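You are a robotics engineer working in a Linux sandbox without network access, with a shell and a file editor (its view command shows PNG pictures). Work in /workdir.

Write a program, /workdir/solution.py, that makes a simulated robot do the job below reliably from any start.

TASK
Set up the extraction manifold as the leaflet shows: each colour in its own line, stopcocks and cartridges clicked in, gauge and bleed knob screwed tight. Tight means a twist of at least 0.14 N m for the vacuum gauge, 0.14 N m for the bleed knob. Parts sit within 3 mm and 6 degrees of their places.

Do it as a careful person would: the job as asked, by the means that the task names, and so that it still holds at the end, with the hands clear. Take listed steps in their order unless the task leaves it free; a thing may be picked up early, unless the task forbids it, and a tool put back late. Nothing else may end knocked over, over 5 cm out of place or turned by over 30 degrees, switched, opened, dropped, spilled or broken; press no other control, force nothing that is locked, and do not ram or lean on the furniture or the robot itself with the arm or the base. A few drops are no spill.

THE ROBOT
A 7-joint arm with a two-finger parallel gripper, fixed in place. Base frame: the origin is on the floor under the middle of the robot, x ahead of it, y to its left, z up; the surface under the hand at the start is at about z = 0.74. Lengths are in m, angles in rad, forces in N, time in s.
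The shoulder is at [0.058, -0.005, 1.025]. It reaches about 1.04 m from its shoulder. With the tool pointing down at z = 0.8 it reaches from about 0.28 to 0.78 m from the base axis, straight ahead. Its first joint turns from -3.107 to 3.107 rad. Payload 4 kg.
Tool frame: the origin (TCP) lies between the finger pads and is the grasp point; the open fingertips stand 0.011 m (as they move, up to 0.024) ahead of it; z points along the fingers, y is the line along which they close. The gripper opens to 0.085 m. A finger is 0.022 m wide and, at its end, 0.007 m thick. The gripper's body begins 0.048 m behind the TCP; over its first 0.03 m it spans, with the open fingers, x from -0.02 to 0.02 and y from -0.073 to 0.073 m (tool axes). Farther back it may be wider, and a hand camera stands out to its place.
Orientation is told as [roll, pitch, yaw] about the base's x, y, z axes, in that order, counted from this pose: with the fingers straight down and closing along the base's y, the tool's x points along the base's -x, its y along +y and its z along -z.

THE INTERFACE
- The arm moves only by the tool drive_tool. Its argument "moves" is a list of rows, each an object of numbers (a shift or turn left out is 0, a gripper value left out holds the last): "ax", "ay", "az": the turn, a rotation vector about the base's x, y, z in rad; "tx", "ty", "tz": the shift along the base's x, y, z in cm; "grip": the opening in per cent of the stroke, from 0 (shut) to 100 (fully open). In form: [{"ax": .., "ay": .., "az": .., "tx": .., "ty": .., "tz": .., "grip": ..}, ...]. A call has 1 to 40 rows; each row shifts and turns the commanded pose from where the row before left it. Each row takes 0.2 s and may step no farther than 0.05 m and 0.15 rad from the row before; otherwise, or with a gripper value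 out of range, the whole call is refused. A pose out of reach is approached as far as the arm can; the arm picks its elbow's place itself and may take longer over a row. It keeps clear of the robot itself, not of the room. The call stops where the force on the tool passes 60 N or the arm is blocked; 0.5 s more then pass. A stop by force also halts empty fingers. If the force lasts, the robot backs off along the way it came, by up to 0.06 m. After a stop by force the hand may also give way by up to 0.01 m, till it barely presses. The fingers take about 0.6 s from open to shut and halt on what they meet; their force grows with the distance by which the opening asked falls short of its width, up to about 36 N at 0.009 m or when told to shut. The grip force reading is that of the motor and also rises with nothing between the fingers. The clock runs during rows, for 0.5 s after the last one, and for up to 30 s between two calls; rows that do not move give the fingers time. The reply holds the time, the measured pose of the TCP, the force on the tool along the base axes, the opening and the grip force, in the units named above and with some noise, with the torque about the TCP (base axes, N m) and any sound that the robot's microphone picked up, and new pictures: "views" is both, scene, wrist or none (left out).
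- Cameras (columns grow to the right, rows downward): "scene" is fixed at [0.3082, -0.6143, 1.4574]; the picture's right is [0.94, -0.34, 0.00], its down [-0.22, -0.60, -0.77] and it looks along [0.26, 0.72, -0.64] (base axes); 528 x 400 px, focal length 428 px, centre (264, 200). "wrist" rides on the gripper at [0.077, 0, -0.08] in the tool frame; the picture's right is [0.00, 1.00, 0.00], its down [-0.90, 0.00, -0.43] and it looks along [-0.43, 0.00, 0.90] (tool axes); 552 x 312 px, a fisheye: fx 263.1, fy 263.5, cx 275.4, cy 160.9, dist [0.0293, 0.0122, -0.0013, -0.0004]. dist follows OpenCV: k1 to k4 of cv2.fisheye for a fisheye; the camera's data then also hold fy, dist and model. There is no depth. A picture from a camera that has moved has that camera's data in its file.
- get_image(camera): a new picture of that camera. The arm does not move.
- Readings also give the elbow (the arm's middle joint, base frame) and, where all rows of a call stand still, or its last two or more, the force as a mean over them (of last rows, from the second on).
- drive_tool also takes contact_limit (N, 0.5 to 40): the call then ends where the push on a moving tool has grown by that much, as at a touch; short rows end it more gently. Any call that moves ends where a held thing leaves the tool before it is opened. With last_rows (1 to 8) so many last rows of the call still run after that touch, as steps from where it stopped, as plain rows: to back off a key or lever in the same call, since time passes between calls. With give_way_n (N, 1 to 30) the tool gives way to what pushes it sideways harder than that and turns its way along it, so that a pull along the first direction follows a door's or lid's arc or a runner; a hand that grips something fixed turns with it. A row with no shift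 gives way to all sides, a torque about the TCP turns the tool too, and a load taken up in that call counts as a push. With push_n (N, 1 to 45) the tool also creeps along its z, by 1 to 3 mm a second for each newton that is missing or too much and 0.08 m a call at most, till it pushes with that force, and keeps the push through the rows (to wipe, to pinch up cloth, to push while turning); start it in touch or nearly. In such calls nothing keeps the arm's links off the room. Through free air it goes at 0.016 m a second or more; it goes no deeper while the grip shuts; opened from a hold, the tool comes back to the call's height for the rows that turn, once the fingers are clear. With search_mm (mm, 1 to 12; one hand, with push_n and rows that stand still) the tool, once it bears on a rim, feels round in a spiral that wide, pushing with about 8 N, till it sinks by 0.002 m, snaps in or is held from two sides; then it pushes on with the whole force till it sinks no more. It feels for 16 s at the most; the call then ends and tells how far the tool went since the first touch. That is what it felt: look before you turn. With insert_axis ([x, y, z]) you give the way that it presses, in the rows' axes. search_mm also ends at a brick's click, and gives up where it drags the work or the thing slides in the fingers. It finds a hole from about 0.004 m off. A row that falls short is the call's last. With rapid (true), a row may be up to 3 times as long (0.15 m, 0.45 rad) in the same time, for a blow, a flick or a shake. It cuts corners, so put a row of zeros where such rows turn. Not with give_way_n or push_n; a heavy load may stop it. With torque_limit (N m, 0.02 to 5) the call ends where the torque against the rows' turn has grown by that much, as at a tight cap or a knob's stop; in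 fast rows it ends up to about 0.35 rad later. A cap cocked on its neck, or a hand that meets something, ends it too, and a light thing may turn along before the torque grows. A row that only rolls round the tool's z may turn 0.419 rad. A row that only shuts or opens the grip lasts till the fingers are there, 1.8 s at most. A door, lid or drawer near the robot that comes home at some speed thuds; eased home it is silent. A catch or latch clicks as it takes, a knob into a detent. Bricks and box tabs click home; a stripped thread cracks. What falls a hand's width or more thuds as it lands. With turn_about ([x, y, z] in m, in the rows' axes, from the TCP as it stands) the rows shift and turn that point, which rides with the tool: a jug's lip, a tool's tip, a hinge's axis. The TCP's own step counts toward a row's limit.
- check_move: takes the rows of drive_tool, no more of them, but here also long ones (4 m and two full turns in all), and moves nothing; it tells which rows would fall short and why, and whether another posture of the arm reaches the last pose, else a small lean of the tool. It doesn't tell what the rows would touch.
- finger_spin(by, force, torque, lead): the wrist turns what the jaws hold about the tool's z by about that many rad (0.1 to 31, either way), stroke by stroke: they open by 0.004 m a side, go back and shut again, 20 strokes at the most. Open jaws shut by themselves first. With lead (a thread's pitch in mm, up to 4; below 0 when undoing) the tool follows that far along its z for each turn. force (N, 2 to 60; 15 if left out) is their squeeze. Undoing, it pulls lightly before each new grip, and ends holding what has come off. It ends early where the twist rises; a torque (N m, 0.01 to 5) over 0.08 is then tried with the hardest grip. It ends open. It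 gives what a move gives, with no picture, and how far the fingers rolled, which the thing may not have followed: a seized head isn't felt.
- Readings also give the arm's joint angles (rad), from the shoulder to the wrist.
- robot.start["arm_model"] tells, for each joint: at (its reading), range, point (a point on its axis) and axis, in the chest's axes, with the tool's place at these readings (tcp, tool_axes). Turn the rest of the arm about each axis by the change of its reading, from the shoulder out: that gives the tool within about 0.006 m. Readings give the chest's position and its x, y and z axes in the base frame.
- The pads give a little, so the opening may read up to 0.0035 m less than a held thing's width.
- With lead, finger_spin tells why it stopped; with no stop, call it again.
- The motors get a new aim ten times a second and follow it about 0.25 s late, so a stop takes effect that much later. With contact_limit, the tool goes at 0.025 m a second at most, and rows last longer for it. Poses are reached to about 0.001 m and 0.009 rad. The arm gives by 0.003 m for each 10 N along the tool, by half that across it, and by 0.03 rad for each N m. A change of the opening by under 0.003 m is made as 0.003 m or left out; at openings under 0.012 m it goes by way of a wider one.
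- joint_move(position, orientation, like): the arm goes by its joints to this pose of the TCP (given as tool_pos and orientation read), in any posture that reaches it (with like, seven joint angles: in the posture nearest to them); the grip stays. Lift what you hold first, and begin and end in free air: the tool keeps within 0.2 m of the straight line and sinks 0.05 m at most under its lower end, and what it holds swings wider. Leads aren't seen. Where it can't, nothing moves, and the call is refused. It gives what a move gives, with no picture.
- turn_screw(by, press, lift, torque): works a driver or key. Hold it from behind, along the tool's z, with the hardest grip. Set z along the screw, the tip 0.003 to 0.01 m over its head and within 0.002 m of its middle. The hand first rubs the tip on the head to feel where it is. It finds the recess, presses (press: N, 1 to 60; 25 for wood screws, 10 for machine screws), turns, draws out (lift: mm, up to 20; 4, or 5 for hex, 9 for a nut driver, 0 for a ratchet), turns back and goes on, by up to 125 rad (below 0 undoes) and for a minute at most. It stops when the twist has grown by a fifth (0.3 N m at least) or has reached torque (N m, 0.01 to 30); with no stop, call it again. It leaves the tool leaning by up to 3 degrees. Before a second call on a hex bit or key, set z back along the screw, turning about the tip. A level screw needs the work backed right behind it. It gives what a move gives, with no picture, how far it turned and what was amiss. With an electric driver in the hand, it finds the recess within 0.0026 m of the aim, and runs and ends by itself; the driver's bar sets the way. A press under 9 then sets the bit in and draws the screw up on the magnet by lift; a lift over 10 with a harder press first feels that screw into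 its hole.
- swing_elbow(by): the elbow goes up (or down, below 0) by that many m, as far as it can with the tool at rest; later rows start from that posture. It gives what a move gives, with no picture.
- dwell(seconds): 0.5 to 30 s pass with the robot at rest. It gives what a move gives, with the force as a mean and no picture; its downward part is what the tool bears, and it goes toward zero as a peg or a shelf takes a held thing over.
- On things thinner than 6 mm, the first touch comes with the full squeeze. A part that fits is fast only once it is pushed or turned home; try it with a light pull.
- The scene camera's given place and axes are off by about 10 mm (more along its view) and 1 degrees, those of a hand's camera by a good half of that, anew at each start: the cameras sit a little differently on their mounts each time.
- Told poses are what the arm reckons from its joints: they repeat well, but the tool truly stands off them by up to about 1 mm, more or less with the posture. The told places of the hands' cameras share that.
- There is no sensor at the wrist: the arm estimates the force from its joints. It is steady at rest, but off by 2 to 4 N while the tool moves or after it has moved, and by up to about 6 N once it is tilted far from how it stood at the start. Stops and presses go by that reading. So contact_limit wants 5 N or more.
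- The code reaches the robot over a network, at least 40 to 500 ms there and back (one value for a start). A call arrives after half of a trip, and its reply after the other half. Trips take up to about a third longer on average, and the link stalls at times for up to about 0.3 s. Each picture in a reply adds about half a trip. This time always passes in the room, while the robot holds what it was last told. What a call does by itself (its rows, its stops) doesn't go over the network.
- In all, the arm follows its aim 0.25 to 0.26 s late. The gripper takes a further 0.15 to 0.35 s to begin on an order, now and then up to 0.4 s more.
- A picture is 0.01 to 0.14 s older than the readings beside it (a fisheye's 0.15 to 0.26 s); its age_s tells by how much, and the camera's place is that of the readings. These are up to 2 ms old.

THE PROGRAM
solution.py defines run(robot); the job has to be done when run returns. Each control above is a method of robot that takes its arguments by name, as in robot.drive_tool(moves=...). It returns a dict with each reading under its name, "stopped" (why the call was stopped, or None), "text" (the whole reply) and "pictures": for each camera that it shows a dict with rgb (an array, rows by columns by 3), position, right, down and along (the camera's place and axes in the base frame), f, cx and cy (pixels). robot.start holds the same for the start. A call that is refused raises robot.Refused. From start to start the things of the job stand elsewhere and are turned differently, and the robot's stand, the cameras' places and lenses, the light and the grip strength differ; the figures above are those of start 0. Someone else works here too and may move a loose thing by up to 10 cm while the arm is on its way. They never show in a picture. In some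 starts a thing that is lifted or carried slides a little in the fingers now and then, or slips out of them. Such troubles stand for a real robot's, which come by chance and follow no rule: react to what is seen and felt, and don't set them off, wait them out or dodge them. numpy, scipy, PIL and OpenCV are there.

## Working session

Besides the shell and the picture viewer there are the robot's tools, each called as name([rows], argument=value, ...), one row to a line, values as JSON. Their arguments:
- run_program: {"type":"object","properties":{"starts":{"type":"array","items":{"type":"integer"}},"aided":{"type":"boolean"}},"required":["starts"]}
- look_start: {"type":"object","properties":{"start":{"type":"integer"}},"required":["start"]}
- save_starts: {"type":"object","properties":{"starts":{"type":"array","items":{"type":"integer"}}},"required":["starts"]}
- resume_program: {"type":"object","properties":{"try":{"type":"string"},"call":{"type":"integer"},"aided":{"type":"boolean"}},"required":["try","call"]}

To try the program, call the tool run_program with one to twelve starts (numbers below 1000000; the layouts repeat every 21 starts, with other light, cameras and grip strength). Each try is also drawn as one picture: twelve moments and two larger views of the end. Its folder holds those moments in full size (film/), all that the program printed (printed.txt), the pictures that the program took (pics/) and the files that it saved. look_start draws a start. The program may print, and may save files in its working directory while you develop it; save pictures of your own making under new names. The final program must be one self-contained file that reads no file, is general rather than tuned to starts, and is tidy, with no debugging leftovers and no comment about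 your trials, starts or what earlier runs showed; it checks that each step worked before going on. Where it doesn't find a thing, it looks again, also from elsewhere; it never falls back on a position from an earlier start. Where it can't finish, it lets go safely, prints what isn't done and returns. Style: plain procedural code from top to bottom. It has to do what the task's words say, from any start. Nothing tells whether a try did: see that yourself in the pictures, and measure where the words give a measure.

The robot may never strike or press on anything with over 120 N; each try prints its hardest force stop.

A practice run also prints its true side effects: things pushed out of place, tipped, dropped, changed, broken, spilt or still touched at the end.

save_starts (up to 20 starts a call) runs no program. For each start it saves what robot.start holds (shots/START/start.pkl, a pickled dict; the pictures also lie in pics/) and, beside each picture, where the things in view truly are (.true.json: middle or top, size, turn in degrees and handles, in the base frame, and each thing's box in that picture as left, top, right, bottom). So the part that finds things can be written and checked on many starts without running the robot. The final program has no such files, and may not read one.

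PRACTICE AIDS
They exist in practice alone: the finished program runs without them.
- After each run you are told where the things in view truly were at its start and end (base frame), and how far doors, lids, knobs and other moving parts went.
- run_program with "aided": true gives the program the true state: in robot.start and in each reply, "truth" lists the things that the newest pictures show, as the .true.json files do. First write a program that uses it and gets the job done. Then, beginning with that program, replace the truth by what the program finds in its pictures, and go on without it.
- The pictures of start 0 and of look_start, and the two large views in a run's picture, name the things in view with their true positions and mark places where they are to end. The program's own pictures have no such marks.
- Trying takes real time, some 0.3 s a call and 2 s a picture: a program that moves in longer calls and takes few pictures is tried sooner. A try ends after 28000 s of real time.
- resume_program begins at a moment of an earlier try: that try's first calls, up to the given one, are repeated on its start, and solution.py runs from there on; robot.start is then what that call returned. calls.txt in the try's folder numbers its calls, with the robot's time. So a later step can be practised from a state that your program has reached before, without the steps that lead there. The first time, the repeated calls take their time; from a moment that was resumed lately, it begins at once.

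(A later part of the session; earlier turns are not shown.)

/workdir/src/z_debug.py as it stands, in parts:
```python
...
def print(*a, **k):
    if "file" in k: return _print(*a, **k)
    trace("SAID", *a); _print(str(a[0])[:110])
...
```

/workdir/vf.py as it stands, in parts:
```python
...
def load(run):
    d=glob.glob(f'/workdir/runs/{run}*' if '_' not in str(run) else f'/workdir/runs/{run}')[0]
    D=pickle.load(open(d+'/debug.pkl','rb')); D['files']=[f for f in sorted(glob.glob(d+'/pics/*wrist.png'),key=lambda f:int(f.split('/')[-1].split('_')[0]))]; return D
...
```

```bash
cd /workdir && cat src/b_vision.py src/c_search.py
```

```text
# ---------------------------------------------------------------- pictures

def develop(raw, tool, gap):
    """A hand camera's picture as layers (each colour, any colour, lightness) with its pose."""
    rgb = raw["rgb"].astype(np.float32) / 255
    sample = rgb[10:200:3, 40:-40:3].reshape(-1, 3)
    sample = sample[(sample.min(1) > 0.15) & (sample.max(1) < 0.95)]
    gain = np.ones(3, np.float32)
    for tolerance in (0.3, 0.12, 0.06):
        shown = sample * gain
        grey = sample[np.ptp(shown, axis=1) < tolerance * shown.max(1)]
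        if len(grey) > 50:
            gain = np.median(grey.max(1)[:, None] / grey, axis=0)
    rgb = cv2.GaussianBlur(np.minimum(rgb * gain, 1), (0, 0), 0.6)
    hue, saturation, value = cv2.split(cv2.cvtColor(rgb, cv2.COLOR_RGB2HSV))
    layers = [saturation * value * np.clip(2 - 2 * abs((hue - middle + 180) % 360 - 180) / width, 0, 1)
              for middle, width in HUES]
    u, _, vt = np.linalg.svd(np.array([raw["right"], raw["down"], raw["along"]], float).T)
    told = pose(*raw["position"])
    told[:3, :3] = u @ vt
    return {"layers": np.array(layers + [saturation * value, rgb.mean(2)], np.float32),
            "told": told, "pose": told, "fingers": placed(fingers(gap), tool), "dist": raw["dist"],
            "focal": np.array([raw["f"], raw["fy"]]), "centre": np.array([raw["cx"], raw["cy"]])}


def project(picture, points):
    """The pixels at which the fisheye shows the points."""
    q = apply(inverse(picture["pose"]), points)
    radius = np.hypot(q[..., 0], q[..., 1]) + 1e-9
    angle = np.arctan2(radius, q[..., 2])
    a2, (k1, k2, k3, k4) = np.minimum(angle * angle, 2), picture["dist"]
    bent = angle * (1 + a2 * (k1 + a2 * (k2 + a2 * (k3 + a2 * k4))))
    return picture["centre"] + picture["focal"] * q[..., :2] * (bent / radius)[..., None]


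def framed(picture, pixels, border=4):
    """Whether the pixels lie in the usable part of the picture."""
    height, width = picture["layers"].shape[1:]
    u, v = pixels[..., 0], pixels[..., 1]
    return ((u > border) & (u < width - border) & (v > border) & (v < height - border)
            & (np.hypot(u - width / 2, v - height / 2) < 0.52 * width))


def in_front(shape, eye, points):
    """The opaque pieces that might hide some of the points, and the first piece in any case."""
    middle = points.mean(0)
    way, offsets = middle - eye, shape[0][:, :3, 3] - eye
    aside = offsets - np.clip(offsets @ way / (way @ way), 0, 1)[:, None] * way
    spread = np.linalg.norm(points - middle, axis=1).max()
    near = np.linalg.norm(aside, axis=1) < np.linalg.norm(shape[1], axis=1) + spread
    near[0] = True
    return picked(shape, near & (shape[3] != GLASS))


def measure(picture, shape, reach, blockers):
    """Looks for the shape's edges within reach (pixels).

    Gives their points, their offsets in pixels, the offsets' change with the points, and
    whether an edge was found.
    """
    eye = picture["pose"][:3, 3]
    points, across, looks = edges(shape, eye)
    if not len(points):
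        return points, np.zeros(0), points, np.zeros(0, bool)
    pixels = project(picture, points)
    normal = project(picture, points + across) - pixels
    length = np.linalg.norm(normal, axis=1)[:, None]
    normal /= length
    free = framed(picture, pixels)
    blockers = in_front(joined([picture["fingers"]] + blockers), eye, points)
    for side in (-1.5, 1.5):
        free &= cast(blockers, eye, points + side * across / length)[1] > 1
    points, looks, pixels, normal = points[free], looks[free], pixels[free], normal[free]
    if not len(points):
        return points, np.zeros(0), points, np.zeros(0, bool)
    steps, each = np.arange(-reach - 2.5, reach + 2.51, 0.5), np.arange(len(points))
    where = (pixels[:, None] + steps[:, None] * normal[:, None]).astype(np.float32)
    profiles = np.array([cv2.remap(layer, where, None, cv2.INTER_LINEAR, borderMode=cv2.BORDER_REPLICATE)
                         for layer in picture["layers"]])
    own, light, steps = profiles[np.minimum(looks, DARK), each], profiles[DARK], steps[4:-4]
    drop, darkening = own[:, 3:-5] - own[:, 5:-3], light[:, 3:-5] - light[:, 5:-3]
    purity = np.maximum(own - 0.01, 0) / (light + 0.1)
    shaded = -0.6 * darkening * np.clip((purity[:, :-8] - purity[:, 8:]) / 0.06, 0, 1)
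    drop[looks < BRASS] = np.maximum(drop, shaded)[looks < BRASS]
    drop[looks == DARK] *= -1
    drop[looks == PALE] = np.maximum(drop, -0.25 * drop)[looks == PALE]
    drop[looks == BRASS] = np.maximum(drop, np.maximum(0.6 * darkening, -0.3 * darkening))[looks == BRASS]
    peaks = (drop[:, 1:-1] >= drop[:, :-2]) & (drop[:, 1:-1] >= drop[:, 2:])
    best = (peaks * drop[:, 1:-1] / (1 + (steps[1:-1] / reach) ** 2)).argmax(1) + 1
    before, peak, after = (drop[each, best + k] for k in (-1, 0, 1))
    offsets = steps[best] + 0.25 * np.clip((after - before) / (2 * peak - before - after + 1e-6), -1, 1)
    found = peaks[each, best - 1] & (peak > 0.025)
    slopes = np.stack([((project(picture, points + 1e-4 * axis) - pixels) * normal).sum(1) / 1e-4
                       for axis in np.eye(3)], 1)
    return points, offsets, slopes, found


def equations(sighting, frame, reach):
    """Weighted rows that tell the sighting's offsets from a small screw in the frame, and the weights."""
    points, offsets, slopes, found = sighting
    slopes = slopes @ frame[:3, :3]
    rows = np.c_[slopes, np.cross(apply(inverse(frame), points), slopes)]
    weight = found * np.sqrt(min(1, 40 / max(found.sum(), 1))) / max(0.4, reach / 4)
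    return rows * weight[:, None], offsets * weight, weight


def solve(rows, offsets, spreads, so_far):
    """The step that explains most of the offsets, keeping the sum of steps within its spreads."""
    trust, step = np.ones(len(offsets)), np.zeros(len(spreads))
    scale = 1.5 * np.median(abs(offsets[offsets != 0])) if offsets.any() else 1
    for shrink in (1, 0.8, 0.6, 0.5):
        trust = 1 / (1 + ((offsets - rows @ step) / max(scale * shrink * 2, 0.3)) ** 2)
        scaled = rows * spreads
        step = spreads * np.linalg.solve(scaled.T @ (scaled * trust[:, None]) + np.eye(len(spreads)),
                                         scaled.T @ (trust * offsets) - so_far / np.maximum(spreads, 1e-9))
    return step


def fit(shape, T, pictures, spreads, frame, blockers):
    """Moves the shape from T onto its edges in the pictures.

    The spreads tell how far it may shift along and turn about the axes of the frame. Besides, all
    edges may show a little too far out or in, and each of several pictures may be a little off.
    Gives the pose and, for each edge point, whether it was met.
    """
    spreads = np.r_[spreads, 0.3, [0.0006 * (len(pictures) > 1)] * 3 * len(pictures)]
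    total, start = np.zeros(len(spreads)), inverse(frame) @ T
    pixel = min(apart(picture["pose"], frame) / picture["focal"][0] for picture in pictures)
    for reach in np.clip(np.round(np.array([0.007, 0.005, 0.003, 0.0015, 0]) / pixel), 1.5, 12):
        parts = []
        for i, picture in enumerate(pictures):
            own = slice(7 + 3 * i, 10 + 3 * i)
            here = frame @ pose(*total[own])
            sighting = measure(picture, placed(shape, here @ screw(total[:6]) @ start), reach, blockers)
            by_thing, offsets, weights = equations(sighting, here @ pose(*total[:3]), reach)
            rows = np.zeros((len(offsets), len(total)))
            rows[:, :6], rows[:, 6], rows[:, own] = by_thing, weights, by_thing[:, :3]
            parts.append((rows, offsets, sighting[3] & (abs(sighting[1]) < 0.9)))
        rows, offsets, met = joined(parts)
        if len(offsets) < 8:
            return T, np.zeros(0, bool)
        total[6] = 0
        total = total + solve(rows, offsets, spreads, total)
    return frame @ screw(total[:6]) @ start, met


def share_of(met, doubt=12):
    """The share of edge points that were met, counted lower where there are few."""
    return met.sum() / (len(met) + doubt)


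# ---------------------------------------------------------------- searching

CELL = 0.0025


def worth(picture, blockers):
    """How much each pixel counts: nothing on the fingers and blockers, little near them."""
    height, width = picture["layers"].shape[1:]
    mask = framed(picture, np.stack(np.meshgrid(np.arange(width), np.arange(height)), -1)).astype(np.uint8)
    for shape in [picture["fingers"]] + blockers:
        for piece in zip(*picked(shape, shape[3] != GLASS)):
            pixels = project(picture, surface(*piece[:3], max(piece[1].max() / 2, 0.005)))
            if framed(picture, pixels).any():
                cv2.fillConvexPoly(mask, cv2.convexHull(pixels.round().astype(np.int32)), 0)
    return np.clip((cv2.distanceTransform(mask, cv2.DIST_L2, 3) - 2) / 4, 0, 1)


def plan_of(pictures, low, high, blockers=()):
    """Readies the pictures to be seen from above, over the area from low to high."""
    xs, ys = (a + CELL * np.arange(4 * np.ceil((b - a) / CELL / 4)) for a, b in zip(low, high))
    return {"grid": np.stack(np.meshgrid(xs, ys, indexing="ij"), -1),
            "views": [(picture, worth(picture, list(blockers))) for picture in pictures]}


def slices(plan, level, layer):
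    """Each picture's layer on the plan's cells at a height, with where it is valid and its weight."""
    size = plan["grid"].shape[1::-1]
    rough = cv2.resize(plan["grid"], None, fx=0.25, fy=0.25, interpolation=cv2.INTER_AREA)
    rough = np.dstack([rough, np.full(rough.shape[:2], level)])
    for picture, valid in plan["views"]:
        pixels = cv2.resize(project(picture, rough).astype(np.float32), size)
        valid = cv2.remap(valid, pixels, None, cv2.INTER_LINEAR)
        near = cv2.resize(np.linalg.norm(rough - picture["pose"][:3, 3], axis=2).astype(np.float32) ** -4, size)
        yield cv2.remap(picture["layers"][layer], pixels, None, cv2.INTER_LINEAR), valid, valid * near


def evidence(plan, level, look, radius):
    """Up to 1 for each cell: whether a spot of this look and radius shows there, at that height."""
    if (level, look, radius) not in plan:
        total, weights = 0, 5.0
        for values, valid, weight in slices(plan, level, min(look, DARK)):
            both = np.dstack([values * valid, valid + 1e-4])
            inner = cv2.GaussianBlur(both, (0, 0), 0.55 * radius / CELL)
            outer = cv2.blur(both, (2 * round(2.2 * radius / CELL) + 1,) * 2)
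            rise = (inner[..., 0] / inner[..., 1] - outer[..., 0] / outer[..., 1]) * (-1 if look == DARK else 1)
            total, weights = total + weight * rise / (abs(rise) + 0.05), weights + weight
        plan[level, look, radius] = np.tanh(2 * total / weights)
    return plan[level, look, radius]


def spots(shape):
    """The shape as spots seen from above: on coloured and pale pieces, and inside bright and dark rims.

    Each has a place, a look, a radius and a weight.
    """
    coloured, pale = [], []
    for frame, half, _, look in zip(*picked(shape, (shape[3] <= TINTED) | (shape[3] == PALE))):
        extent = abs(frame[:3, :3]) @ half
        long = extent[:2].argmax()
        radius, count = extent[1 - long], max(1, round(extent[long] / extent[1 - long] / 1.5))
        for step in ((np.arange(count) + 0.5) / count * 2 - 1) * extent[long]:
            if 0.0015 < radius < 0.02:
                spot = frame[:3, 3] + step * np.eye(3)[long], min(look, BRIGHT), max(radius, 0.003)
                (pale if look == PALE else coloured).append(spot)
    points, across, looks = edges(shape, (TABLE + 0.8) * UP)
    radius = max(0.003, np.ptp(points, axis=0).max() / 40)
    inside = points - 0.4 * radius * across / np.linalg.norm(across, axis=1)[:, None]
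    rims = [(point, look, radius) for point, look in zip(inside, looks) if look in (DARK, BRIGHT)]
    groups = (coloured, 2), (pale, min(len(pale) / 3, 1)), (rims[::len(rims) // 24 + 1], min(len(rims) / 12, 1.5))
    return [spot + (weight / len(group),) for group, weight in groups for spot in group]


def guesses(plan, shape, rests):
    """The poses, with scores, in which the shape's spots agree best with the plan."""
    found = []
    for rest, turns in rests:
        marks = spots(placed(shape, rest))
        for yaw in turns:
            score = 0
            for point, look, radius, weight in marks:
                shown = evidence(plan, round(point[2] / 0.004) * 0.004, look, round(radius, 3))
                x, y, _ = apply(pose(yaw=yaw), point) / CELL
                shown = cv2.warpAffine(shown, np.float32([[1, 0, -y], [0, 1, -x]]), shown.shape[::-1])
                score = score + shown * float(weight / sum(mark[3] for mark in marks))
            for _ in range(max(4, 16 // len(turns))):
                i, j = np.unravel_index(score.argmax(), score.shape)
                found.append((float(score[i, j]), plan["grid"][i, j], pose(*plan["grid"][i, j], yaw=yaw) @ rest))
                cv2.circle(score, (int(j), int(i)), 8, -1, -1)
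    kept = []
    for score, place, T in sorted(found, key=lambda guess: -guess[0]):
        rivals = [other for _, there, other in kept if np.linalg.norm(place - there) < 0.015]
        unlike = all(np.trace(other[:3, :3].T @ T[:3, :3]) < 2.5 or abs(other[2, 3] - T[2, 3]) > 0.005
                     for other in rivals)
        if len(kept) < 24 and len(rivals) < 4 and unlike and (not kept or score > kept[0][0] - 0.25):
            kept.append((score, place, T))
    return [(score, T) for score, _, T in kept]


def rests_of(kind, fallen, floor):
    """The ways in which a thing may rest on a floor, over the origin, each with the turns worth trying.

    A floor over the table may have holes for a part to stand in.
    """
    def turns(count):
        return np.arange(count) * 2 * np.pi / count

    def lying(height, roll=0.0, pitch=np.pi / 2):
        return pose(z=floor + height, pitch=pitch) @ pose(z=-HEIGHT[kind] / 2, yaw=roll), turns(16)

    spins, holed = turns(8 if kind == "stopcock" else 1), int(floor > TABLE)
    upright, upturned = (pose(z=floor), spins), (pose(z=floor + HEIGHT.get(kind, 0), pitch=np.pi), spins)
    if kind == "stopcock":
        return ([lying(0.007, roll) for roll in (0.33, -0.6, -1.57, -2.54, -3.47)]
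                + [(pose(z=floor - 0.0055), spins)] * holed + [upturned] * fallen)
    if kind == "cup":
        return ([upright, lying(0.0142), lying(0.0142, pitch=1.134)]
                + [(pose(z=floor - 0.012), spins)] * holed + [upturned] * fallen)
    if kind == "gauge":
        return [upright] + [lying(0.0199), lying(0.0166, pitch=0.888), upturned] * fallen
    if kind == "bleed knob":
        return [upright] + [lying(0.0135), lying(0.0128, pitch=1.317), upturned] * fallen
    if kind in ROWS:
        return [lying(0.008)]
    return [(pose(z=floor), np.linspace(-0.1, 0.1, 7) if kind in ("leaflet", "apparatus") else turns(120))]


def stands(T):
    return T[2, 2] > 0.9


def lies(T):
    return abs(T[2, 2]) <= 0.9


def heading_of(T):
    """Where a lying thing's top points, or how another is turned."""
    return np.arctan2(T[1, 2], T[0, 2]) if lies(T) else yaw_of(T)


def middle_of(kind, T):
    return apply(T, [0, 0, HEIGHT.get(kind, 0.04) / 2])


def best_views(pictures, point, count):
    """The nearest pictures that show the point. Those from straight above come later, as tops glare there."""
    def drawback(picture):
        way = picture["pose"][:3, 3] - point
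        return np.linalg.norm(way) * (1.3 if way[2] > 0.93 * np.linalg.norm(way) else 1)

    shown = [p for p in pictures if framed(p, project(p, point), 20)
             and cast(p["fingers"], p["pose"][:3, 3], point[None])[1][0] > 1]
    return sorted(shown, key=drawback)[:count]


def settle(kind, shape, T, pictures, blockers):
    """Fits a thing that rests on something: it may shift, turn and roll, but hardly rise or tip."""
    turn = 0 if kind in HEIGHT and kind != "stopcock" else 0.3
    tip = 0.015 if kind in HEIGHT and stands(T) and T[2, 3] > TABLE + 0.002 else 0
    spreads = (0.01, 0.01, 0, turn, 0.01, 0.3) if lies(T) else (0.01, 0.01, tip / 50, tip, tip, turn)
    frame = pose(*middle_of(kind, T), heading_of(T))
    return fit(shape, T, pictures, spreads, frame, blockers)


def trails(picture, point, colour):
    """Whether the colour at a point runs on far from it, as from a plug along its cable."""
    layer = picture["layers"][colour]
    u, v = np.clip(project(picture, point), 1, np.array(layer.shape[::-1]) - 2).astype(int)
    patches = cv2.connectedComponents((layer >= 0.3 * layer[v - 1:v + 2, u - 1:u + 2].mean()).astype(np.uint8))[1]
    length = np.ptp(np.argwhere(patches == patches[v, u]), axis=0).max() / picture["focal"][0]
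    return length * np.linalg.norm(picture["pose"][:3, 3] - point) > 0.06


def spout_shown(T, pictures, blockers):
    """The share of the edges of a cup's spout that show. It is what tells a lying cup's ends apart."""
    cup = placed(shape_of("cup"), T)
    spout, rest = picked(cup, [0]), picked(cup, [1, 2])
    _, offsets, _, found = joined([measure(picture, spout, 2, blockers + [rest]) for picture in pictures])
    return share_of(found & (abs(offsets) < 1.5), 6)


def likeliest(kind, shape, tried, pictures, blockers):
    """The best of some guesses after each was fitted, and the share of its edges that were met."""
    best = (-1, None, 0)
    for score, T in tried:
        views = best_views(pictures, middle_of(kind, T), 3)
        if views:
            frames, _, _, looks = placed(shape, T)
            plug = lies(T) and looks.min() < BRASS and np.mean(
                [trails(view, frames[looks.argmin(), :3, 3], looks.min()) for view in views]) > 0.6
            T, met = settle(kind, shape, T, views, blockers)
            met &= not plug
            if kind == "cup" and lies(T):
                score += 0.8 * (spout_shown(T, views, blockers) - share_of(met))
            best = max(best, (score / 2 + share_of(met, 80), T, share_of(met)), key=lambda entry: entry[0])
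    return best[1:]


def recognise(kind, shape, T, pictures, blockers, fallen, floor):
    """Fits a thing near T.

    One that lies is also tried end for end and in its other ways of lying, one that has fallen in all ways.
    """
    tried, (x, y, _) = [(0, T)], middle_of(kind, T)
    for rest, turns in rests_of(kind, fallen, floor):
        if fallen and kind in HEIGHT:
            tried += [(0, pose(x, y, yaw=turn) @ rest) for turn in turns]
        if lies(T) and lies(rest):
            tried += [(0, pose(x, y, yaw=heading_of(T) + flip) @ pose(shift) @ rest)
                      for flip, shift in itertools.product((0, np.pi), (0, -0.008, 0.008, -0.016, 0.016))]
    return likeliest(kind, shape, tried, pictures, blockers)


def table_edge(pictures, low, high, axis, sense):
    """Where the grey table ends along an axis, if the pictures show that."""
    plan = plan_of(pictures, low, high)
    tint, light = (sum(values * weight for values, _, weight in slices(plan, TABLE, layer)).sum(1 - axis)
                   for layer in (TINTED, DARK))
    weight = sum(weight for _, _, weight in slices(plan, TABLE, DARK)).sum(1 - axis)
    profile = (tint / (light + 1e-6))[::sense]
    rises = np.array([profile[i:i + 12].min() - np.median(profile[i - 12:i]) for i in range(12, len(profile) - 12)])
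    rises[weight[::sense][24:] < 100] = 0
    places = (plan["grid"][:, 0, 0], plan["grid"][0, :, 1])[axis][::sense][12:-12]
    return places[rises.argmax()] if rises.max() > 0.14 else None


def calibrated(pictures, shape, T, mount):
    """The hand camera's error on its mount, corrected by pictures of one thing taken from several sides.

    Also gives the share of the thing's edges that were met.
    """
    spreads = np.r_[[0.008] * 3, [0.015] * 3, 0.02, 0.02, 0, 0, 0, 0.1, [0.0004] * 3 * len(pictures)]
    total = np.r_[unscrew(mount), np.zeros(len(spreads) - 6)]
    for reach in (20, 14, 9, 6, 4, 2.5, 1.5, 1.5):
        parts = []
        for i, picture in enumerate(pictures):
            picture["pose"], own = picture["told"] @ screw(total[:6]), slice(12 + 3 * i, 15 + 3 * i)
            here = pose(*total[own]) @ T @ screw(total[6:12])
            sighting = measure(picture, placed(shape, here), reach, [])
            by_thing, offsets, _ = equations(sighting, here, reach)
            rows = np.zeros((len(offsets), len(total)))
            rows[:, :6], rows[:, 6:12] = -equations(sighting, picture["pose"], reach)[0], by_thing
            rows[:, own] = equations(sighting, pose(), reach)[0][:, :3]
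            parts.append((rows, offsets, sighting[3] & (abs(sighting[1]) < 0.9)))
        rows, offsets, met = joined(parts)
        total = total + solve(rows, offsets, spreads, total)
    return screw(total[:6]), met.mean()
```

View /workdir/v/m.png

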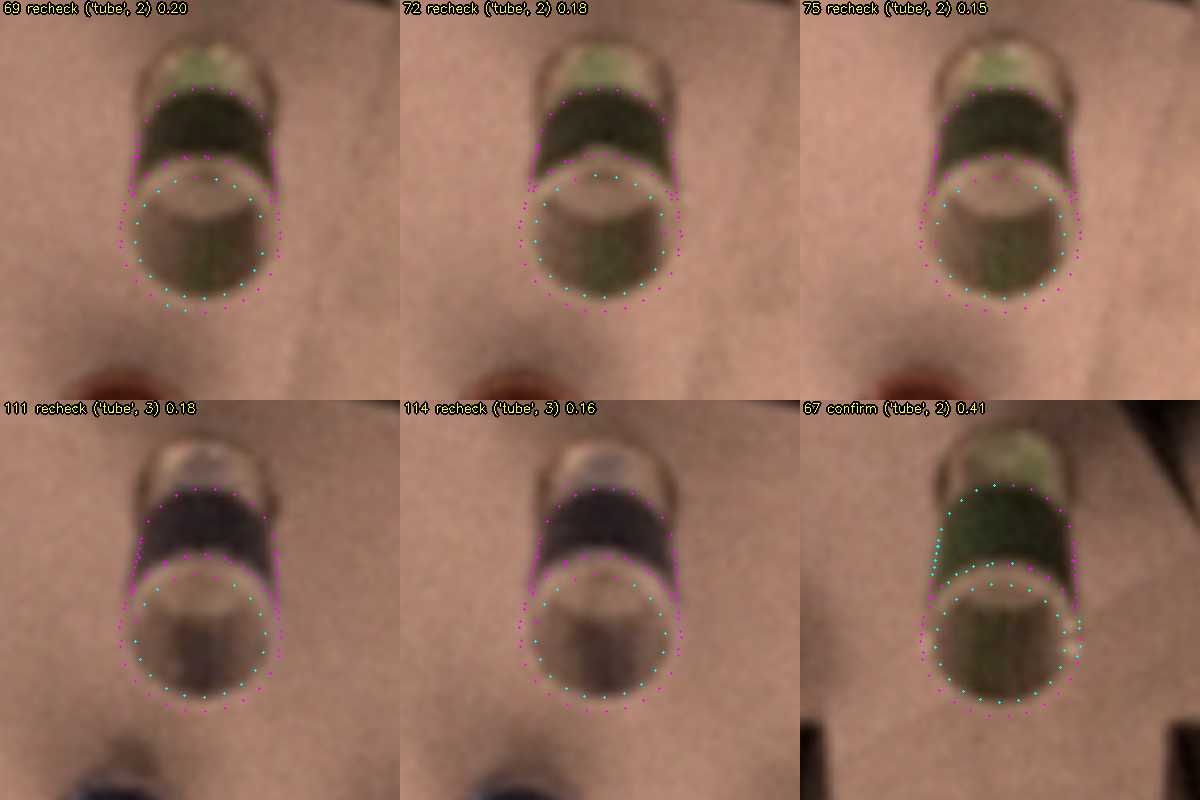

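```bash
cd /workdir && cat dev.py | head -60; cat > t50.py <<'EOF'
from vf import *
D=load('042_start1017')
ims=[]
for n in (66,67,69,111,115):
    i=D['fits'][n]['pics'][0][0]
    f=D['files'][i]
    rgb=cv2.imread(f)[...,::-1].astype(np.float32)/255
    sample = rgb[10:200:3, 40:-40:3].reshape(-1, 3)
    sample = sample[(sample.min(1) > 0.15) & (sample.max(1) < 0.95)]
    gain = np.ones(3, np.float32)
    for tolerance in (0.3, 0.12, 0.06):
        shown = sample * gain
        grey = sample[np.ptp(shown, axis=1) < tolerance * shown.max(1)]
        if len(grey) > 50:
            gain = np.median(grey.max(1)[:, None] / grey, axis=0)
        print(n,tolerance,len(grey),len(sample),gain)
    ims.append(np.hstack([rgb,np.minimum(rgb*gain,1)]))
cv2.imwrite('v/m.png',(np.vstack(ims)[...,::-1]*255).astype(np.uint8))
EOF
python3 t50.py
```

```text
import glob,json,sys,time,pickle
def use(*names):
    g=sys._getframe(1).f_globals
    for n in names: exec(compile(open(f'/workdir/src/{n}.py').read(),n,'exec'),g)
use('a_shapes','b_vision')
np.set_printoptions(precision=4,suppress=True,linewidth=170)
NOM=np.eye(4); NOM[:3,3]=CAMERA; NOM[:3,:3]=np.array([[0,1,0],[-0.902,0,-0.432],[-0.432,0,0.902]]).T
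def pic(f,gap=OPEN,mount=None):
    raw=json.load(open(f.replace('.png','.json'))); raw['rgb']=cv2.imread(f)[:,:,::-1].copy()
    p=develop(raw,np.eye(4),gap); p['tool']=p['told']@inverse(NOM); p['fingers']=placed(fingers(gap),p['tool']); p['rgb']=raw['rgb']
    if mount is not None: p['pose']=p['told']@screw(mount)
    return p
M12=np.load('/workdir/mount12.npy')
def P(run,n,gap=OPEN,mount=M12): return pic(glob.glob(f'/workdir/runs/{run:03d}_*/pics/{n:03d}_wrist.png')[0],gap,mount)
def overlay(p,shapes,size=400,margin=12,blockers=[],text=''):
    ms=[measure(p,s,1.5,blockers) for s in shapes]; pts=np.concatenate([m[0] for m in ms]); good=np.concatenate([m[3]&(abs(m[1])<.9) for m in ms])
    uv=project(p,pts) if len(pts) else np.array([[0,0],[552,312.]])
    c=(uv.min(0)+uv.max(0))/2; h=np.ptp(uv,axis=0).max()/2+margin; k=size/(2*h)
    A=np.array([[k,0,size/2-k*c[0]],[0,k,size/2-k*c[1]]]); im=cv2.warpAffine(p['rgb'][:,:,::-1].copy(),A,(size,size),flags=cv2.INTER_CUBIC)
    for u,g in zip(uv@A[:,:2].T+A[:,2],good): cv2.circle(im,tuple(u.round().astype(int).tolist()),1,(255,255,0) if g else (255,0,255),-1)
    cv2.putText(im,text,(3,12),0,0.42,(0,0,0),3); cv2.putText(im,text,(3,12),0,0.42,(0,255,255),1)
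    return im
def tile(ims,cols,out='/workdir/v/m.png'):
    ims=list(ims)
    while len(ims)%cols: ims.append(np.zeros_like(ims[0]))
    cv2.imwrite(out,np.vstack([np.hstack(ims[i:i+cols]) for i in range(0,len(ims),cols)]))
def lying(x,y,z,hub,roll,mid): return pose(x,y,z,hub,np.pi/2)@pose(z=-mid,yaw=roll)
66 0.3 89 8477 [1.     1.1911 1.075 ]
66 0.12 48 8477 [1.     1.1911 1.075 ]
66 0.06 22 8477 [1.     1.1911 1.075 ]
67 0.3 60 8615 [1.     1.264  1.2828]
67 0.12 55 8615 [1.     1.2826 1.381 ]
67 0.06 41 8615 [1.     1.2826 1.381 ]
69 0.3 53 9030 [1.     1.2846 1.2688]
69 0.12 35 9030 [1.     1.2846 1.2688]
69 0.06 12 9030 [1.     1.2846 1.2688]
111 0.3 12 8898 [1. 1. 1.]
111 0.12 0 8898 [1. 1. 1.]
111 0.06 0 8898 [1. 1. 1.]
115 0.3 48 9348 [1. 1. 1.]
115 0.12 0 9348 [1. 1. 1.]
115 0.06 0 9348 [1. 1. 1.]
```

View /workdir/v/m.png

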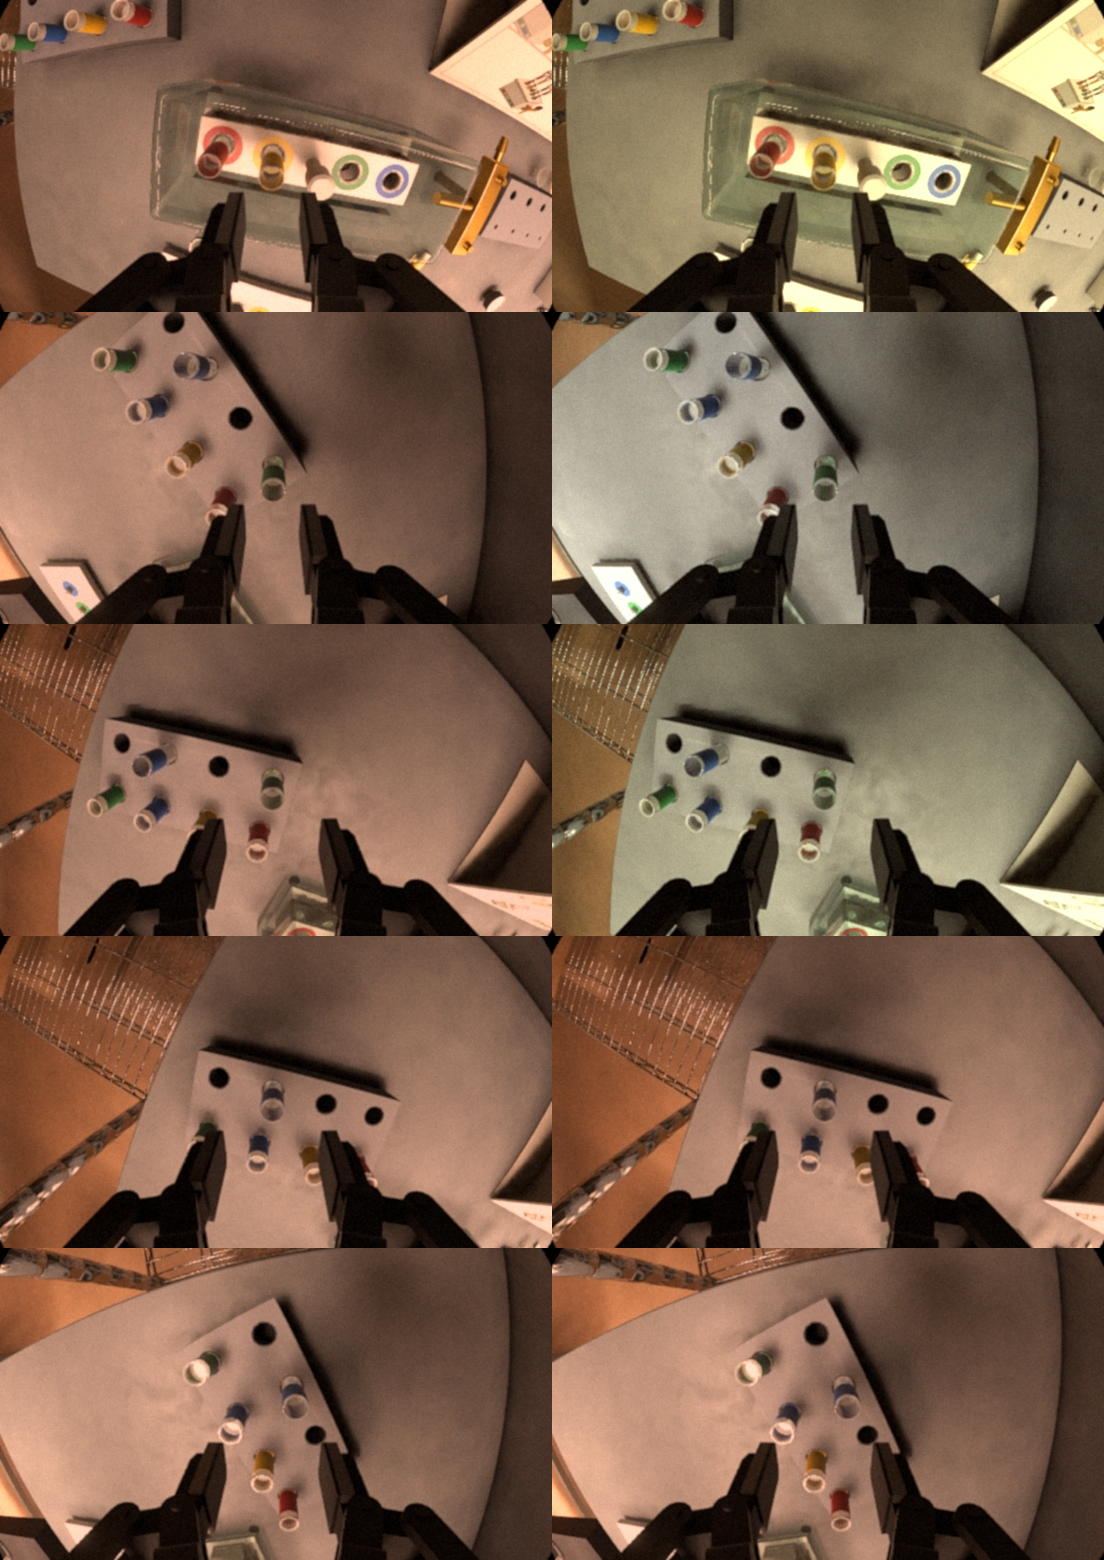

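```bash
cd /workdir && cat src/d_motion.py && cat src/z_debug.py && ls runs | wc -l && du -sh runs && df -h . | tail -1
```

```text
# ---------------------------------------------------------------- the arm

DOWN = np.diag([-1.0, 1, -1, 1])
SHOULDER = np.array([0.06, 0, 1.0248])
UPPER_ARM, FOREARM, WRIST_TO_TCP = 0.4207, 0.3144, 0.3095
LIMITS = np.array([3.05, 2.2, 3.05, 2.53, 3.05, 2.04, 3.05])

# What the program knows; filled by run().
#   robot, tool, gap, joints    the robot and its last readings
#   mount                       the hand camera's error on its mount
#   room, end, area, litter     the furniture, the table's left end, its usable part, and spots of other things on it
#   things, on                  each thing's pose by its name, and what it stands in or on
#   fallen, missed              the parts that may rest in any way, and the grips that have failed
#   held, hold, grasped         the part in the hand, and its pose in the tool's frame, now and when it was taken
#   origin, rest                where that part was taken from, and how it is to be put aside
state = {}


def posture(T):
    """Joint angles that put the tool at T with the elbow up."""
    wrist = T[:3, 3] - WRIST_TO_TCP * T[:3, 2] - SHOULDER
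    bend = np.arccos(np.clip((wrist @ wrist - UPPER_ARM ** 2 - FOREARM ** 2) / (2 * UPPER_ARM * FOREARM), -1, 1))
    turn = np.arctan2(wrist[1], wrist[0])
    lean = (np.arctan2(np.hypot(*wrist[:2]), wrist[2])
            - np.arctan2(FOREARM * np.sin(bend), UPPER_ARM + FOREARM * np.cos(bend)))
    M = inverse(pose(yaw=turn, pitch=lean + bend)) @ T @ pose(yaw=np.pi)
    twist, nod, roll = -np.arctan2(M[1, 2], M[0, 2]), np.arccos(np.clip(M[2, 2], -1, 1)), -np.arctan2(M[2, 1], -M[2, 0])
    both = (np.array([turn, lean, 0, bend, twist, nod, roll]),
            np.array([turn, lean, 0, bend, wrap(twist + np.pi), -nod, wrap(roll + np.pi)]))
    return max(both, key=lambda joints: min(leeway(joints), 0.3) - 0.05 * abs(joints[4]))


def leeway(joints):
    """How far the joints are from their limits and the elbow from straight."""
    return min((LIMITS - abs(joints)).min(), joints[3] - 0.2)


def tool_at(joints):
    """The tool's pose at these joint angles."""
    elbow = pose(*SHOULDER, *joints[:2]) @ pose(z=UPPER_ARM, yaw=-joints[2], pitch=joints[3])
    wrist = elbow @ pose(z=FOREARM, yaw=-joints[4], pitch=joints[5])
    return wrist @ pose(z=WRIST_TO_TCP, yaw=np.pi - joints[6])


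def within_reach(T):
    """T, drawn in toward the robot as far as the arm's length and the wrist's bend need."""
    wrist = T[:3, 3] - WRIST_TO_TCP * T[:3, 2] - SHOULDER
    out = np.hypot(*wrist[:2])
    most = min(np.sqrt(max(0.729 ** 2 - wrist[2] ** 2, 0)), out)
    for allowed in most - np.arange(0, 0.2, 0.01):
        drawn = pose(*wrist[:2] * (allowed / out - 1)) @ T
        if abs(posture(drawn)[5]) < LIMITS[5] - 0.04:
            break
    return drawn


def note(reply):
    """Takes over a reply's readings. A part that has slipped out is first sought at the nearer end of its way."""
    tool = pose(*reply["tool_pos"])
    tool[:3, :3] = Rotation.from_euler("xyz", reply["orientation"]).as_matrix()
    state.update(tool=tool @ DOWN, gap=reply["finger_gap"], joints=np.array(reply["joint angles"]))
    name, things = state["held"], state["things"]
    if name and ("left the tool" in (reply["stopped"] or "") or state["gap"] < PARTS[name[0]].width - 0.003):
        things[name] = min(state["origin"], seat_of(name), key=lambda T: apart(T, things[name]))
        state["fallen"].add(name)
        state["held"] = None
        raise Stuck("it slipped out of the fingers")
    if name:
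        things[name] = state["tool"] @ state["hold"]
    return reply


def call(control, **arguments):
    return note(getattr(state["robot"], control)(**arguments))


def move(*goals, step=0.04, gap=None, **options):
    """Drives the tool in straight lines through the goals."""
    rows, here = [], state["tool"]
    for goal in goals:
        change = np.r_[goal[:3, 3] - here[:3, 3], unscrew(goal @ inverse(here))[3:]]
        count = int(max(1, np.ceil(np.linalg.norm(change[:3]) / step), np.ceil(np.linalg.norm(change[3:]) / 0.14)))
        change = change * [100, 100, 100, 1, 1, 1] / count
        rows += [dict(zip(("tx", "ty", "tz", "ax", "ay", "az"), change.tolist())) for _ in range(count)]
        here = goal
    if gap is not None:
        rows[0]["grip"] = min(100 * gap / OPEN, 100)
    for first in range(0, len(rows), 40):
        reply = call("drive_tool", moves=rows[first:first + 40], **options)
        if reply["stopped"]:
            break
    return reply


def jaws(gap):
    return call("drive_tool", moves=[{"grip": float(np.clip(100 * gap / OPEN, 0, 100))}])


def photograph():
    """A picture from the hand camera, with the arm at rest."""
    raw = call("drive_tool", moves=[{}], views="wrist")["pictures"]["wrist"]
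    picture = develop(raw, state["tool"], state["gap"])
    picture["pose"] = picture["told"] @ state["mount"]
    trace_picture(picture)  #DBG
    return picture


# ---------------------------------------------------------------- keeping clear

def called(name):
    return name[0] if len(name) == 1 else f"{name[0]} of the {COLOURS[name[1]]} line"


def others(*names):
    """The shapes of all known things but these, where they are."""
    return [placed(shape_of(*name), T) for name, T in state["things"].items() if name not in names]


def obstacles(*names):
    """One shape of the room and all things but these, without what is only printed on them."""
    shape = joined(others(*names) + [solids(state["room"])])
    return picked(shape, shape[1].min(1) > 0.0003)


@functools.lru_cache(None)
def outside_of(name, spacing=0.012):
    """Points all over a thing, in its own frame, without margins."""
    return np.insert(np.concatenate([surface(*piece[:3], spacing) for piece in zip(*shape_of(*name))]), 3, 0, axis=1)


def laden_hand():
    """The hand as it is, with what it holds."""
    body = hand(round(state["gap"], 3))
    if state["held"]:
        body = np.r_[body, np.insert(apply(state["hold"], outside_of(state["held"])[:, :3]), 3, 0, axis=1)]
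    return body


def clearance(body, T, shape):
    """The least distance between the shape and the body's points, if the body is at T."""
    return (distances(shape, apply(T, body[:, :3])) - body[:, 3]).min()


def ease(T, rise=0.03):
    """How well the arm can work at T and a little above: about 0.5 at best, minus infinity if not at all."""
    joints = posture(T)
    room = min(leeway(joints), leeway(posture(raised(T, rise))))
    if room < 0.05 or T[2, 2] > -0.55:
        return -np.inf
    lean, stiff_wrist = np.arccos(min(-T[2, 2], 1)), max(0.3 - abs(joints[5]), 0)
    return 0.5 * min(room / 0.45, 1) - 0.6 * lean - 0.02 * abs(joints[6]) - stiff_wrist


def crowding(T, gap, shape, back=UP):
    """How tight it is for the hand to come to T, at last from this direction: 0 to 1, infinity if it would touch."""
    least = 0.015
    for offset in (0 * back, 0.012 * back, 0.03 * back, 0.06 * back, 0.06 * back + 0.04 * UP):
        least = min(least, clearance(hand(round(gap, 3)), pose(*offset) @ T, shape))
        if least < 0.001:
            return np.inf
    return 1 - np.sqrt(least / 0.015)


def best_of(options, loss):
    """Of the options (merit, item), the one whose merit is highest after its item's loss."""
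    best = (-np.inf, None)
    for merit, item in sorted(options, key=lambda option: -option[0]):
        if merit > best[0]:
            best = max(best, (merit - loss(item), item), key=lambda option: option[0])
    return best


def ascent(T, level):
    """Poses from T up to a level, drawing in where the arm can't reach."""
    rise = level - T[2, 3]
    return [within_reach(raised(T, height)) for height in np.linspace(0, rise, int(np.ceil(rise / 0.035)) + 1)[1:]] \
        if rise > 0.002 else []


def travel(goal):
    """Takes the hand, with what it holds, up, across and down to the goal.

    A long way leads over whatever low thing may have been put there unseen.
    """
    body, shape, start = laden_hand(), obstacles(state["held"]), state["tool"]
    wanted = min(clearance(body, start, shape), clearance(body, goal, shape), 0.02) - 0.002
    if abs(posture(goal) - posture(start)).max() < 0.35 and abs(posture(goal) - state["joints"]).max() < 0.7 and all(
            clearance(body, start @ screw(share * unscrew(inverse(start) @ goal)), shape) > wanted
            for share in np.linspace(0, 1, 8)):
        return follow([goal])
    routes, unseen = [], TABLE + min(0.03 + apart(start, goal) / 2, 0.1)
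    cluttered = joined([shape, solids([box(0.2, 1.2, -1, 1, 0.6, unseen, PLAIN)])])
    for level in np.arange(min(start[2, 3], goal[2, 3]), 1.2, 0.025):
        up, down = ascent(start, level), ascent(goal, level)
        first, last = ([start] + up)[-1], ([goal] + down)[-1]
        begin = state["joints"] + (posture(first) - posture(start)) * [1, 1, 0, 1, 0, 0, 0]
        begin[5] -= np.cos(begin[4]) * (begin - state["joints"])[[1, 3]].sum()
        error = first[:3, 3] - tool_at(begin)[:3, 3]
        across = [pose(*(1 - share) * error) @ tool_at(begin + share * (posture(last) - begin))
                  for share in np.linspace(0, 1, 21)]
        margin = min([clearance(body, T, cluttered) - 0.022 for T in across]
                     + [clearance(body, T, shape) - min(wanted, 0.002) for T in up + down])
        routes.append((min(margin, 0), -level, up, across, down))
        if margin >= 0:
            break
    _, _, up, across, down = max(routes, key=lambda route: route[:2])
    trace_route(routes)  #DBG
    if up:
        follow(up)
    arrived(by_joints(across[-1]) or move(*across[1:]), across[-1])
    if down:
        follow(down[-2::-1] + [goal])


def by_joints(goal):
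    """The reply to a move by the joints; None if it is refused."""
    orientation = Rotation.from_matrix((goal @ DOWN)[:3, :3]).as_euler("xyz")
    try:
        return call("joint_move", position=goal[:3, 3].tolist(), orientation=orientation.tolist(),
                    like=posture(goal).tolist())
    except state["robot"].Refused:
        trace("   REFUSED", state["tool"][:3, 3], state["joints"], goal[:3, 3], posture(goal))  #DBG
        return None


def follow(path):
    """Drives along a free path. Where the arm falls short, it tries short steps, and then its joints."""
    goal, reply = path[-1], move(*path)
    if apart(state["tool"], goal) > 0.01 and not reply["stopped"]:
        trace("   SHORT1", state["tool"][:3, 3] * 100, goal[:3, 3] * 100, goal[:3, 2], state["joints"], posture(goal), repr(reply["text"][250:400]))  #DBG
        reply = move(goal, step=0.01)
    if apart(state["tool"], goal) > 0.01 and not reply["stopped"]:
        trace("   SHORT2", state["tool"][:3, 3] * 100, state["joints"], repr(reply["text"][250:400]))  #DBG
        reply = by_joints(goal) or reply
    arrived(reply, goal)


def arrived(reply, goal, within=0.01):
    if apart(state["tool"], goal) > within:
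        trace("   SHORT", state["tool"][:3, 3] * 100, goal[:3, 3] * 100, goal[:3, 2], state["joints"], posture(goal), repr(reply["text"][250:400]))  #DBG
        raise Stuck(f"the arm stopped short ({reply['stopped'] or 'out of reach'})")


def view_pose(point, distance, yaw, lean):
    """The tool's pose from which the camera looks at the point."""
    return pose(*point, yaw, lean) @ DOWN @ pose(*-(CAMERA + distance * SIGHT))


def overhead(x, y):
    """A picture straight down from high over the table."""
    travel(within_reach(view_pose((x, y, TABLE), 0.4, np.pi, 0.447)))
    return photograph()


def look_at(point, distance, yaw=np.pi, lean=0.0):
    """A picture of the point from about that distance and lean, the yaw counted from the point's bearing."""
    body, shape, options = laden_hand(), obstacles(state["held"]), []
    for more, turn, tip in itertools.product((0, 0.03, 0.07, 0.12), (0, -0.3, 0.3, -0.8, 0.8), (0, 0.3, 0.6)):
        T = within_reach(view_pose(point, distance + more, np.arctan2(point[1], point[0]) + yaw + turn, lean + tip))
        off = np.linalg.norm(np.cross(point - apply(T, CAMERA), T[:3, :3] @ SIGHT))
        folded = max(posture(T)[3] - 2.25, 0)
        options.append((min(ease(T, 0), -1) - 10 * (more + off) - abs(turn) - tip - 5 * folded, T))
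    _, T = best_of(options, lambda T: 0 if clearance(body, T, shape) > 0.025 else np.inf)
    if T is None:
        return overhead(*point[:2])
    travel(T)
    return photograph()


# ---- development only
import pickle, time, traceback, base64
np.set_printoptions(precision=2, suppress=True, linewidth=200)
DBG = dict(calls=0, pics=0, clock=0, truth=[], fits=[], snaps={}, t0=time.process_time())
LOG = open("log.txt", "w")
def fmt(a): return f"{a:.3f}" if isinstance(a, (float, np.floating)) else str(a)
def short(name): return name[0] + (str(name[1]) if len(name) > 1 else "")
def trace(tag, *args): print(f"[{DBG['calls']} {DBG['clock']:.0f}s cpu{time.process_time() - DBG['t0']:.0f}] {tag}", *map(fmt, args), file=LOG, flush=True)
_note = note
def note(reply):
    DBG["clock"] = reply["clock"]; DBG["truth"] = reply.get("truth") or DBG["truth"]; DBG["reply"] = reply
    if "heard" in reply["text"]: trace("   HEARD", [l for l in reply["text"].split("\n") if "heard" in l])
    if reply["stopped"] and "as much as was asked" not in reply["stopped"] and "torque asked" not in reply["stopped"]: trace("   STOP", reply["stopped"][:150], reply["ft_force"])
    return _note(reply)
def call(control, **arguments):
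    reply = getattr(state["robot"], control)(**arguments)
    DBG["calls"] += 1
    return note(reply)
def trace_picture(p):
    DBG["pics"] += 1; p["id"] = DBG["pics"]; p["gap"] = state["gap"]; p["tool"] = state["tool"]; p["truth"] = DBG["reply"].get("truth", [])
def trace_route(routes):
    m = max(r[0] for r in routes)
    if m < 0: trace("   ROUTE margin", m)
TN = {"chamber": "vacuum chamber", "carrier": "carrier", "lid": "lid", "tube": "collection", "cartridge": "cartridge", "stopcock": "stopcock", "cup": "cup"}
def truth_error(name, T, truth):
    mid = apply(T, {"chamber": [.0315, .01, .054], "stopcock": [0, -.0035, .0175], "carrier": [0, 0, .043], "lid": [0, 0, .0205]}.get(name[0], [0, 0, HEIGHT.get(name[0], 0) / 2]))
    c = [t for t in truth if TN.get(name[0], "?") in t["name"]]
    if not c: return ""
    t = min(c, key=lambda t: np.linalg.norm(mid - t["centre"]))
    if np.linalg.norm(mid - t["centre"]) > .025: return "T:none"
    s = "T:" + ",".join("%.1f" % v for v in (mid - t["centre"]) * 1000)
    if name[0] in ("chamber", "carrier", "lid", "stopcock"):
        s += " %.1fdeg" % np.degrees(wrap((yaw_of(T) if stands(T) else heading_of(T) + np.pi / 2) - np.radians(t["yaw"])))
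    return s + (" tilt%d" % t["tilt"] if t["tilt"] else "")
def trace_fit(tag, name, T, share, pictures, ref=None):
    ref = state["things"].get(name) if ref is None else ref
    if T is None: return trace("  " + tag, short(name), "none")
    d = "" if ref is None else "d " + ",".join("%.1f" % v for v in (T[:3, 3] - ref[:3, 3]) * 1000) + " r " + ",".join("%.1f" % v for v in np.degrees(unscrew(T @ inverse(ref))[3:]))
    ps = best_views(pictures, middle_of(name[0], T), 3) or pictures
    if tag == "seek": d += " at %.3f %.3f %.3f %d%s" % (*T[:3, 3], np.degrees(heading_of(T)), "" if stands(T) else " lying")
    trace("  " + tag, "#%d" % len(DBG["fits"]), short(name), "%.2f" % share, d, truth_error(name, T, ps[0]["truth"]) if ps else "")
    DBG["fits"].append(dict(tag=tag, name=name, T=T, share=share, ref=ref, things=dict(state["things"]), truth=ps[0]["truth"] if ps else [], pics=[(p["id"], p["gap"], p["pose"], p["tool"]) for p in ps]))
def trace_grasp(name, way): trace("  grasp", short(name), "gap %.4f" % state["gap"], "force", DBG["reply"]["grip_force"], "off", (state["tool"][:3, 3] - way.tool[:3, 3]) * 1000)
def trace_seat(name, left, reply): trace("  seat", short(name), "left %.1f" % (left * 1000), "F", reply["ft_force"], "touch" if reply["stopped"] else "free")
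def trace_reply(tag, r): trace("  " + tag, r["tool_pos"], r["ft_force"], r["finger_gap"], r.get("fingers rolled", ""), (r["stopped"] or "")[:60])
def trace_step(steps):
    trace("STEP", short(steps[0]))
    DBG["snaps"][DBG["calls"]] = pickle.dumps((list(steps), {k: v for k, v in state.items() if k != "robot"}))
_run = run
_print = print
def print(*a, **k):
    if "file" in k: return _print(*a, **k)
    trace("SAID", *a); _print(str(a[0])[:110])
def run(robot):
    try: _run(robot)
    except Exception: trace("CRASH", traceback.format_exc()); print(traceback.format_exc()[-300:])
    finally:
        pickle.dump(dict(fits=DBG["fits"], snaps=DBG["snaps"]), open("debug.pkl", "wb")); trace("END pics", DBG["pics"])
142
5.1G	runs
/dev/vda        252G  7.3G   74G   9% /
```

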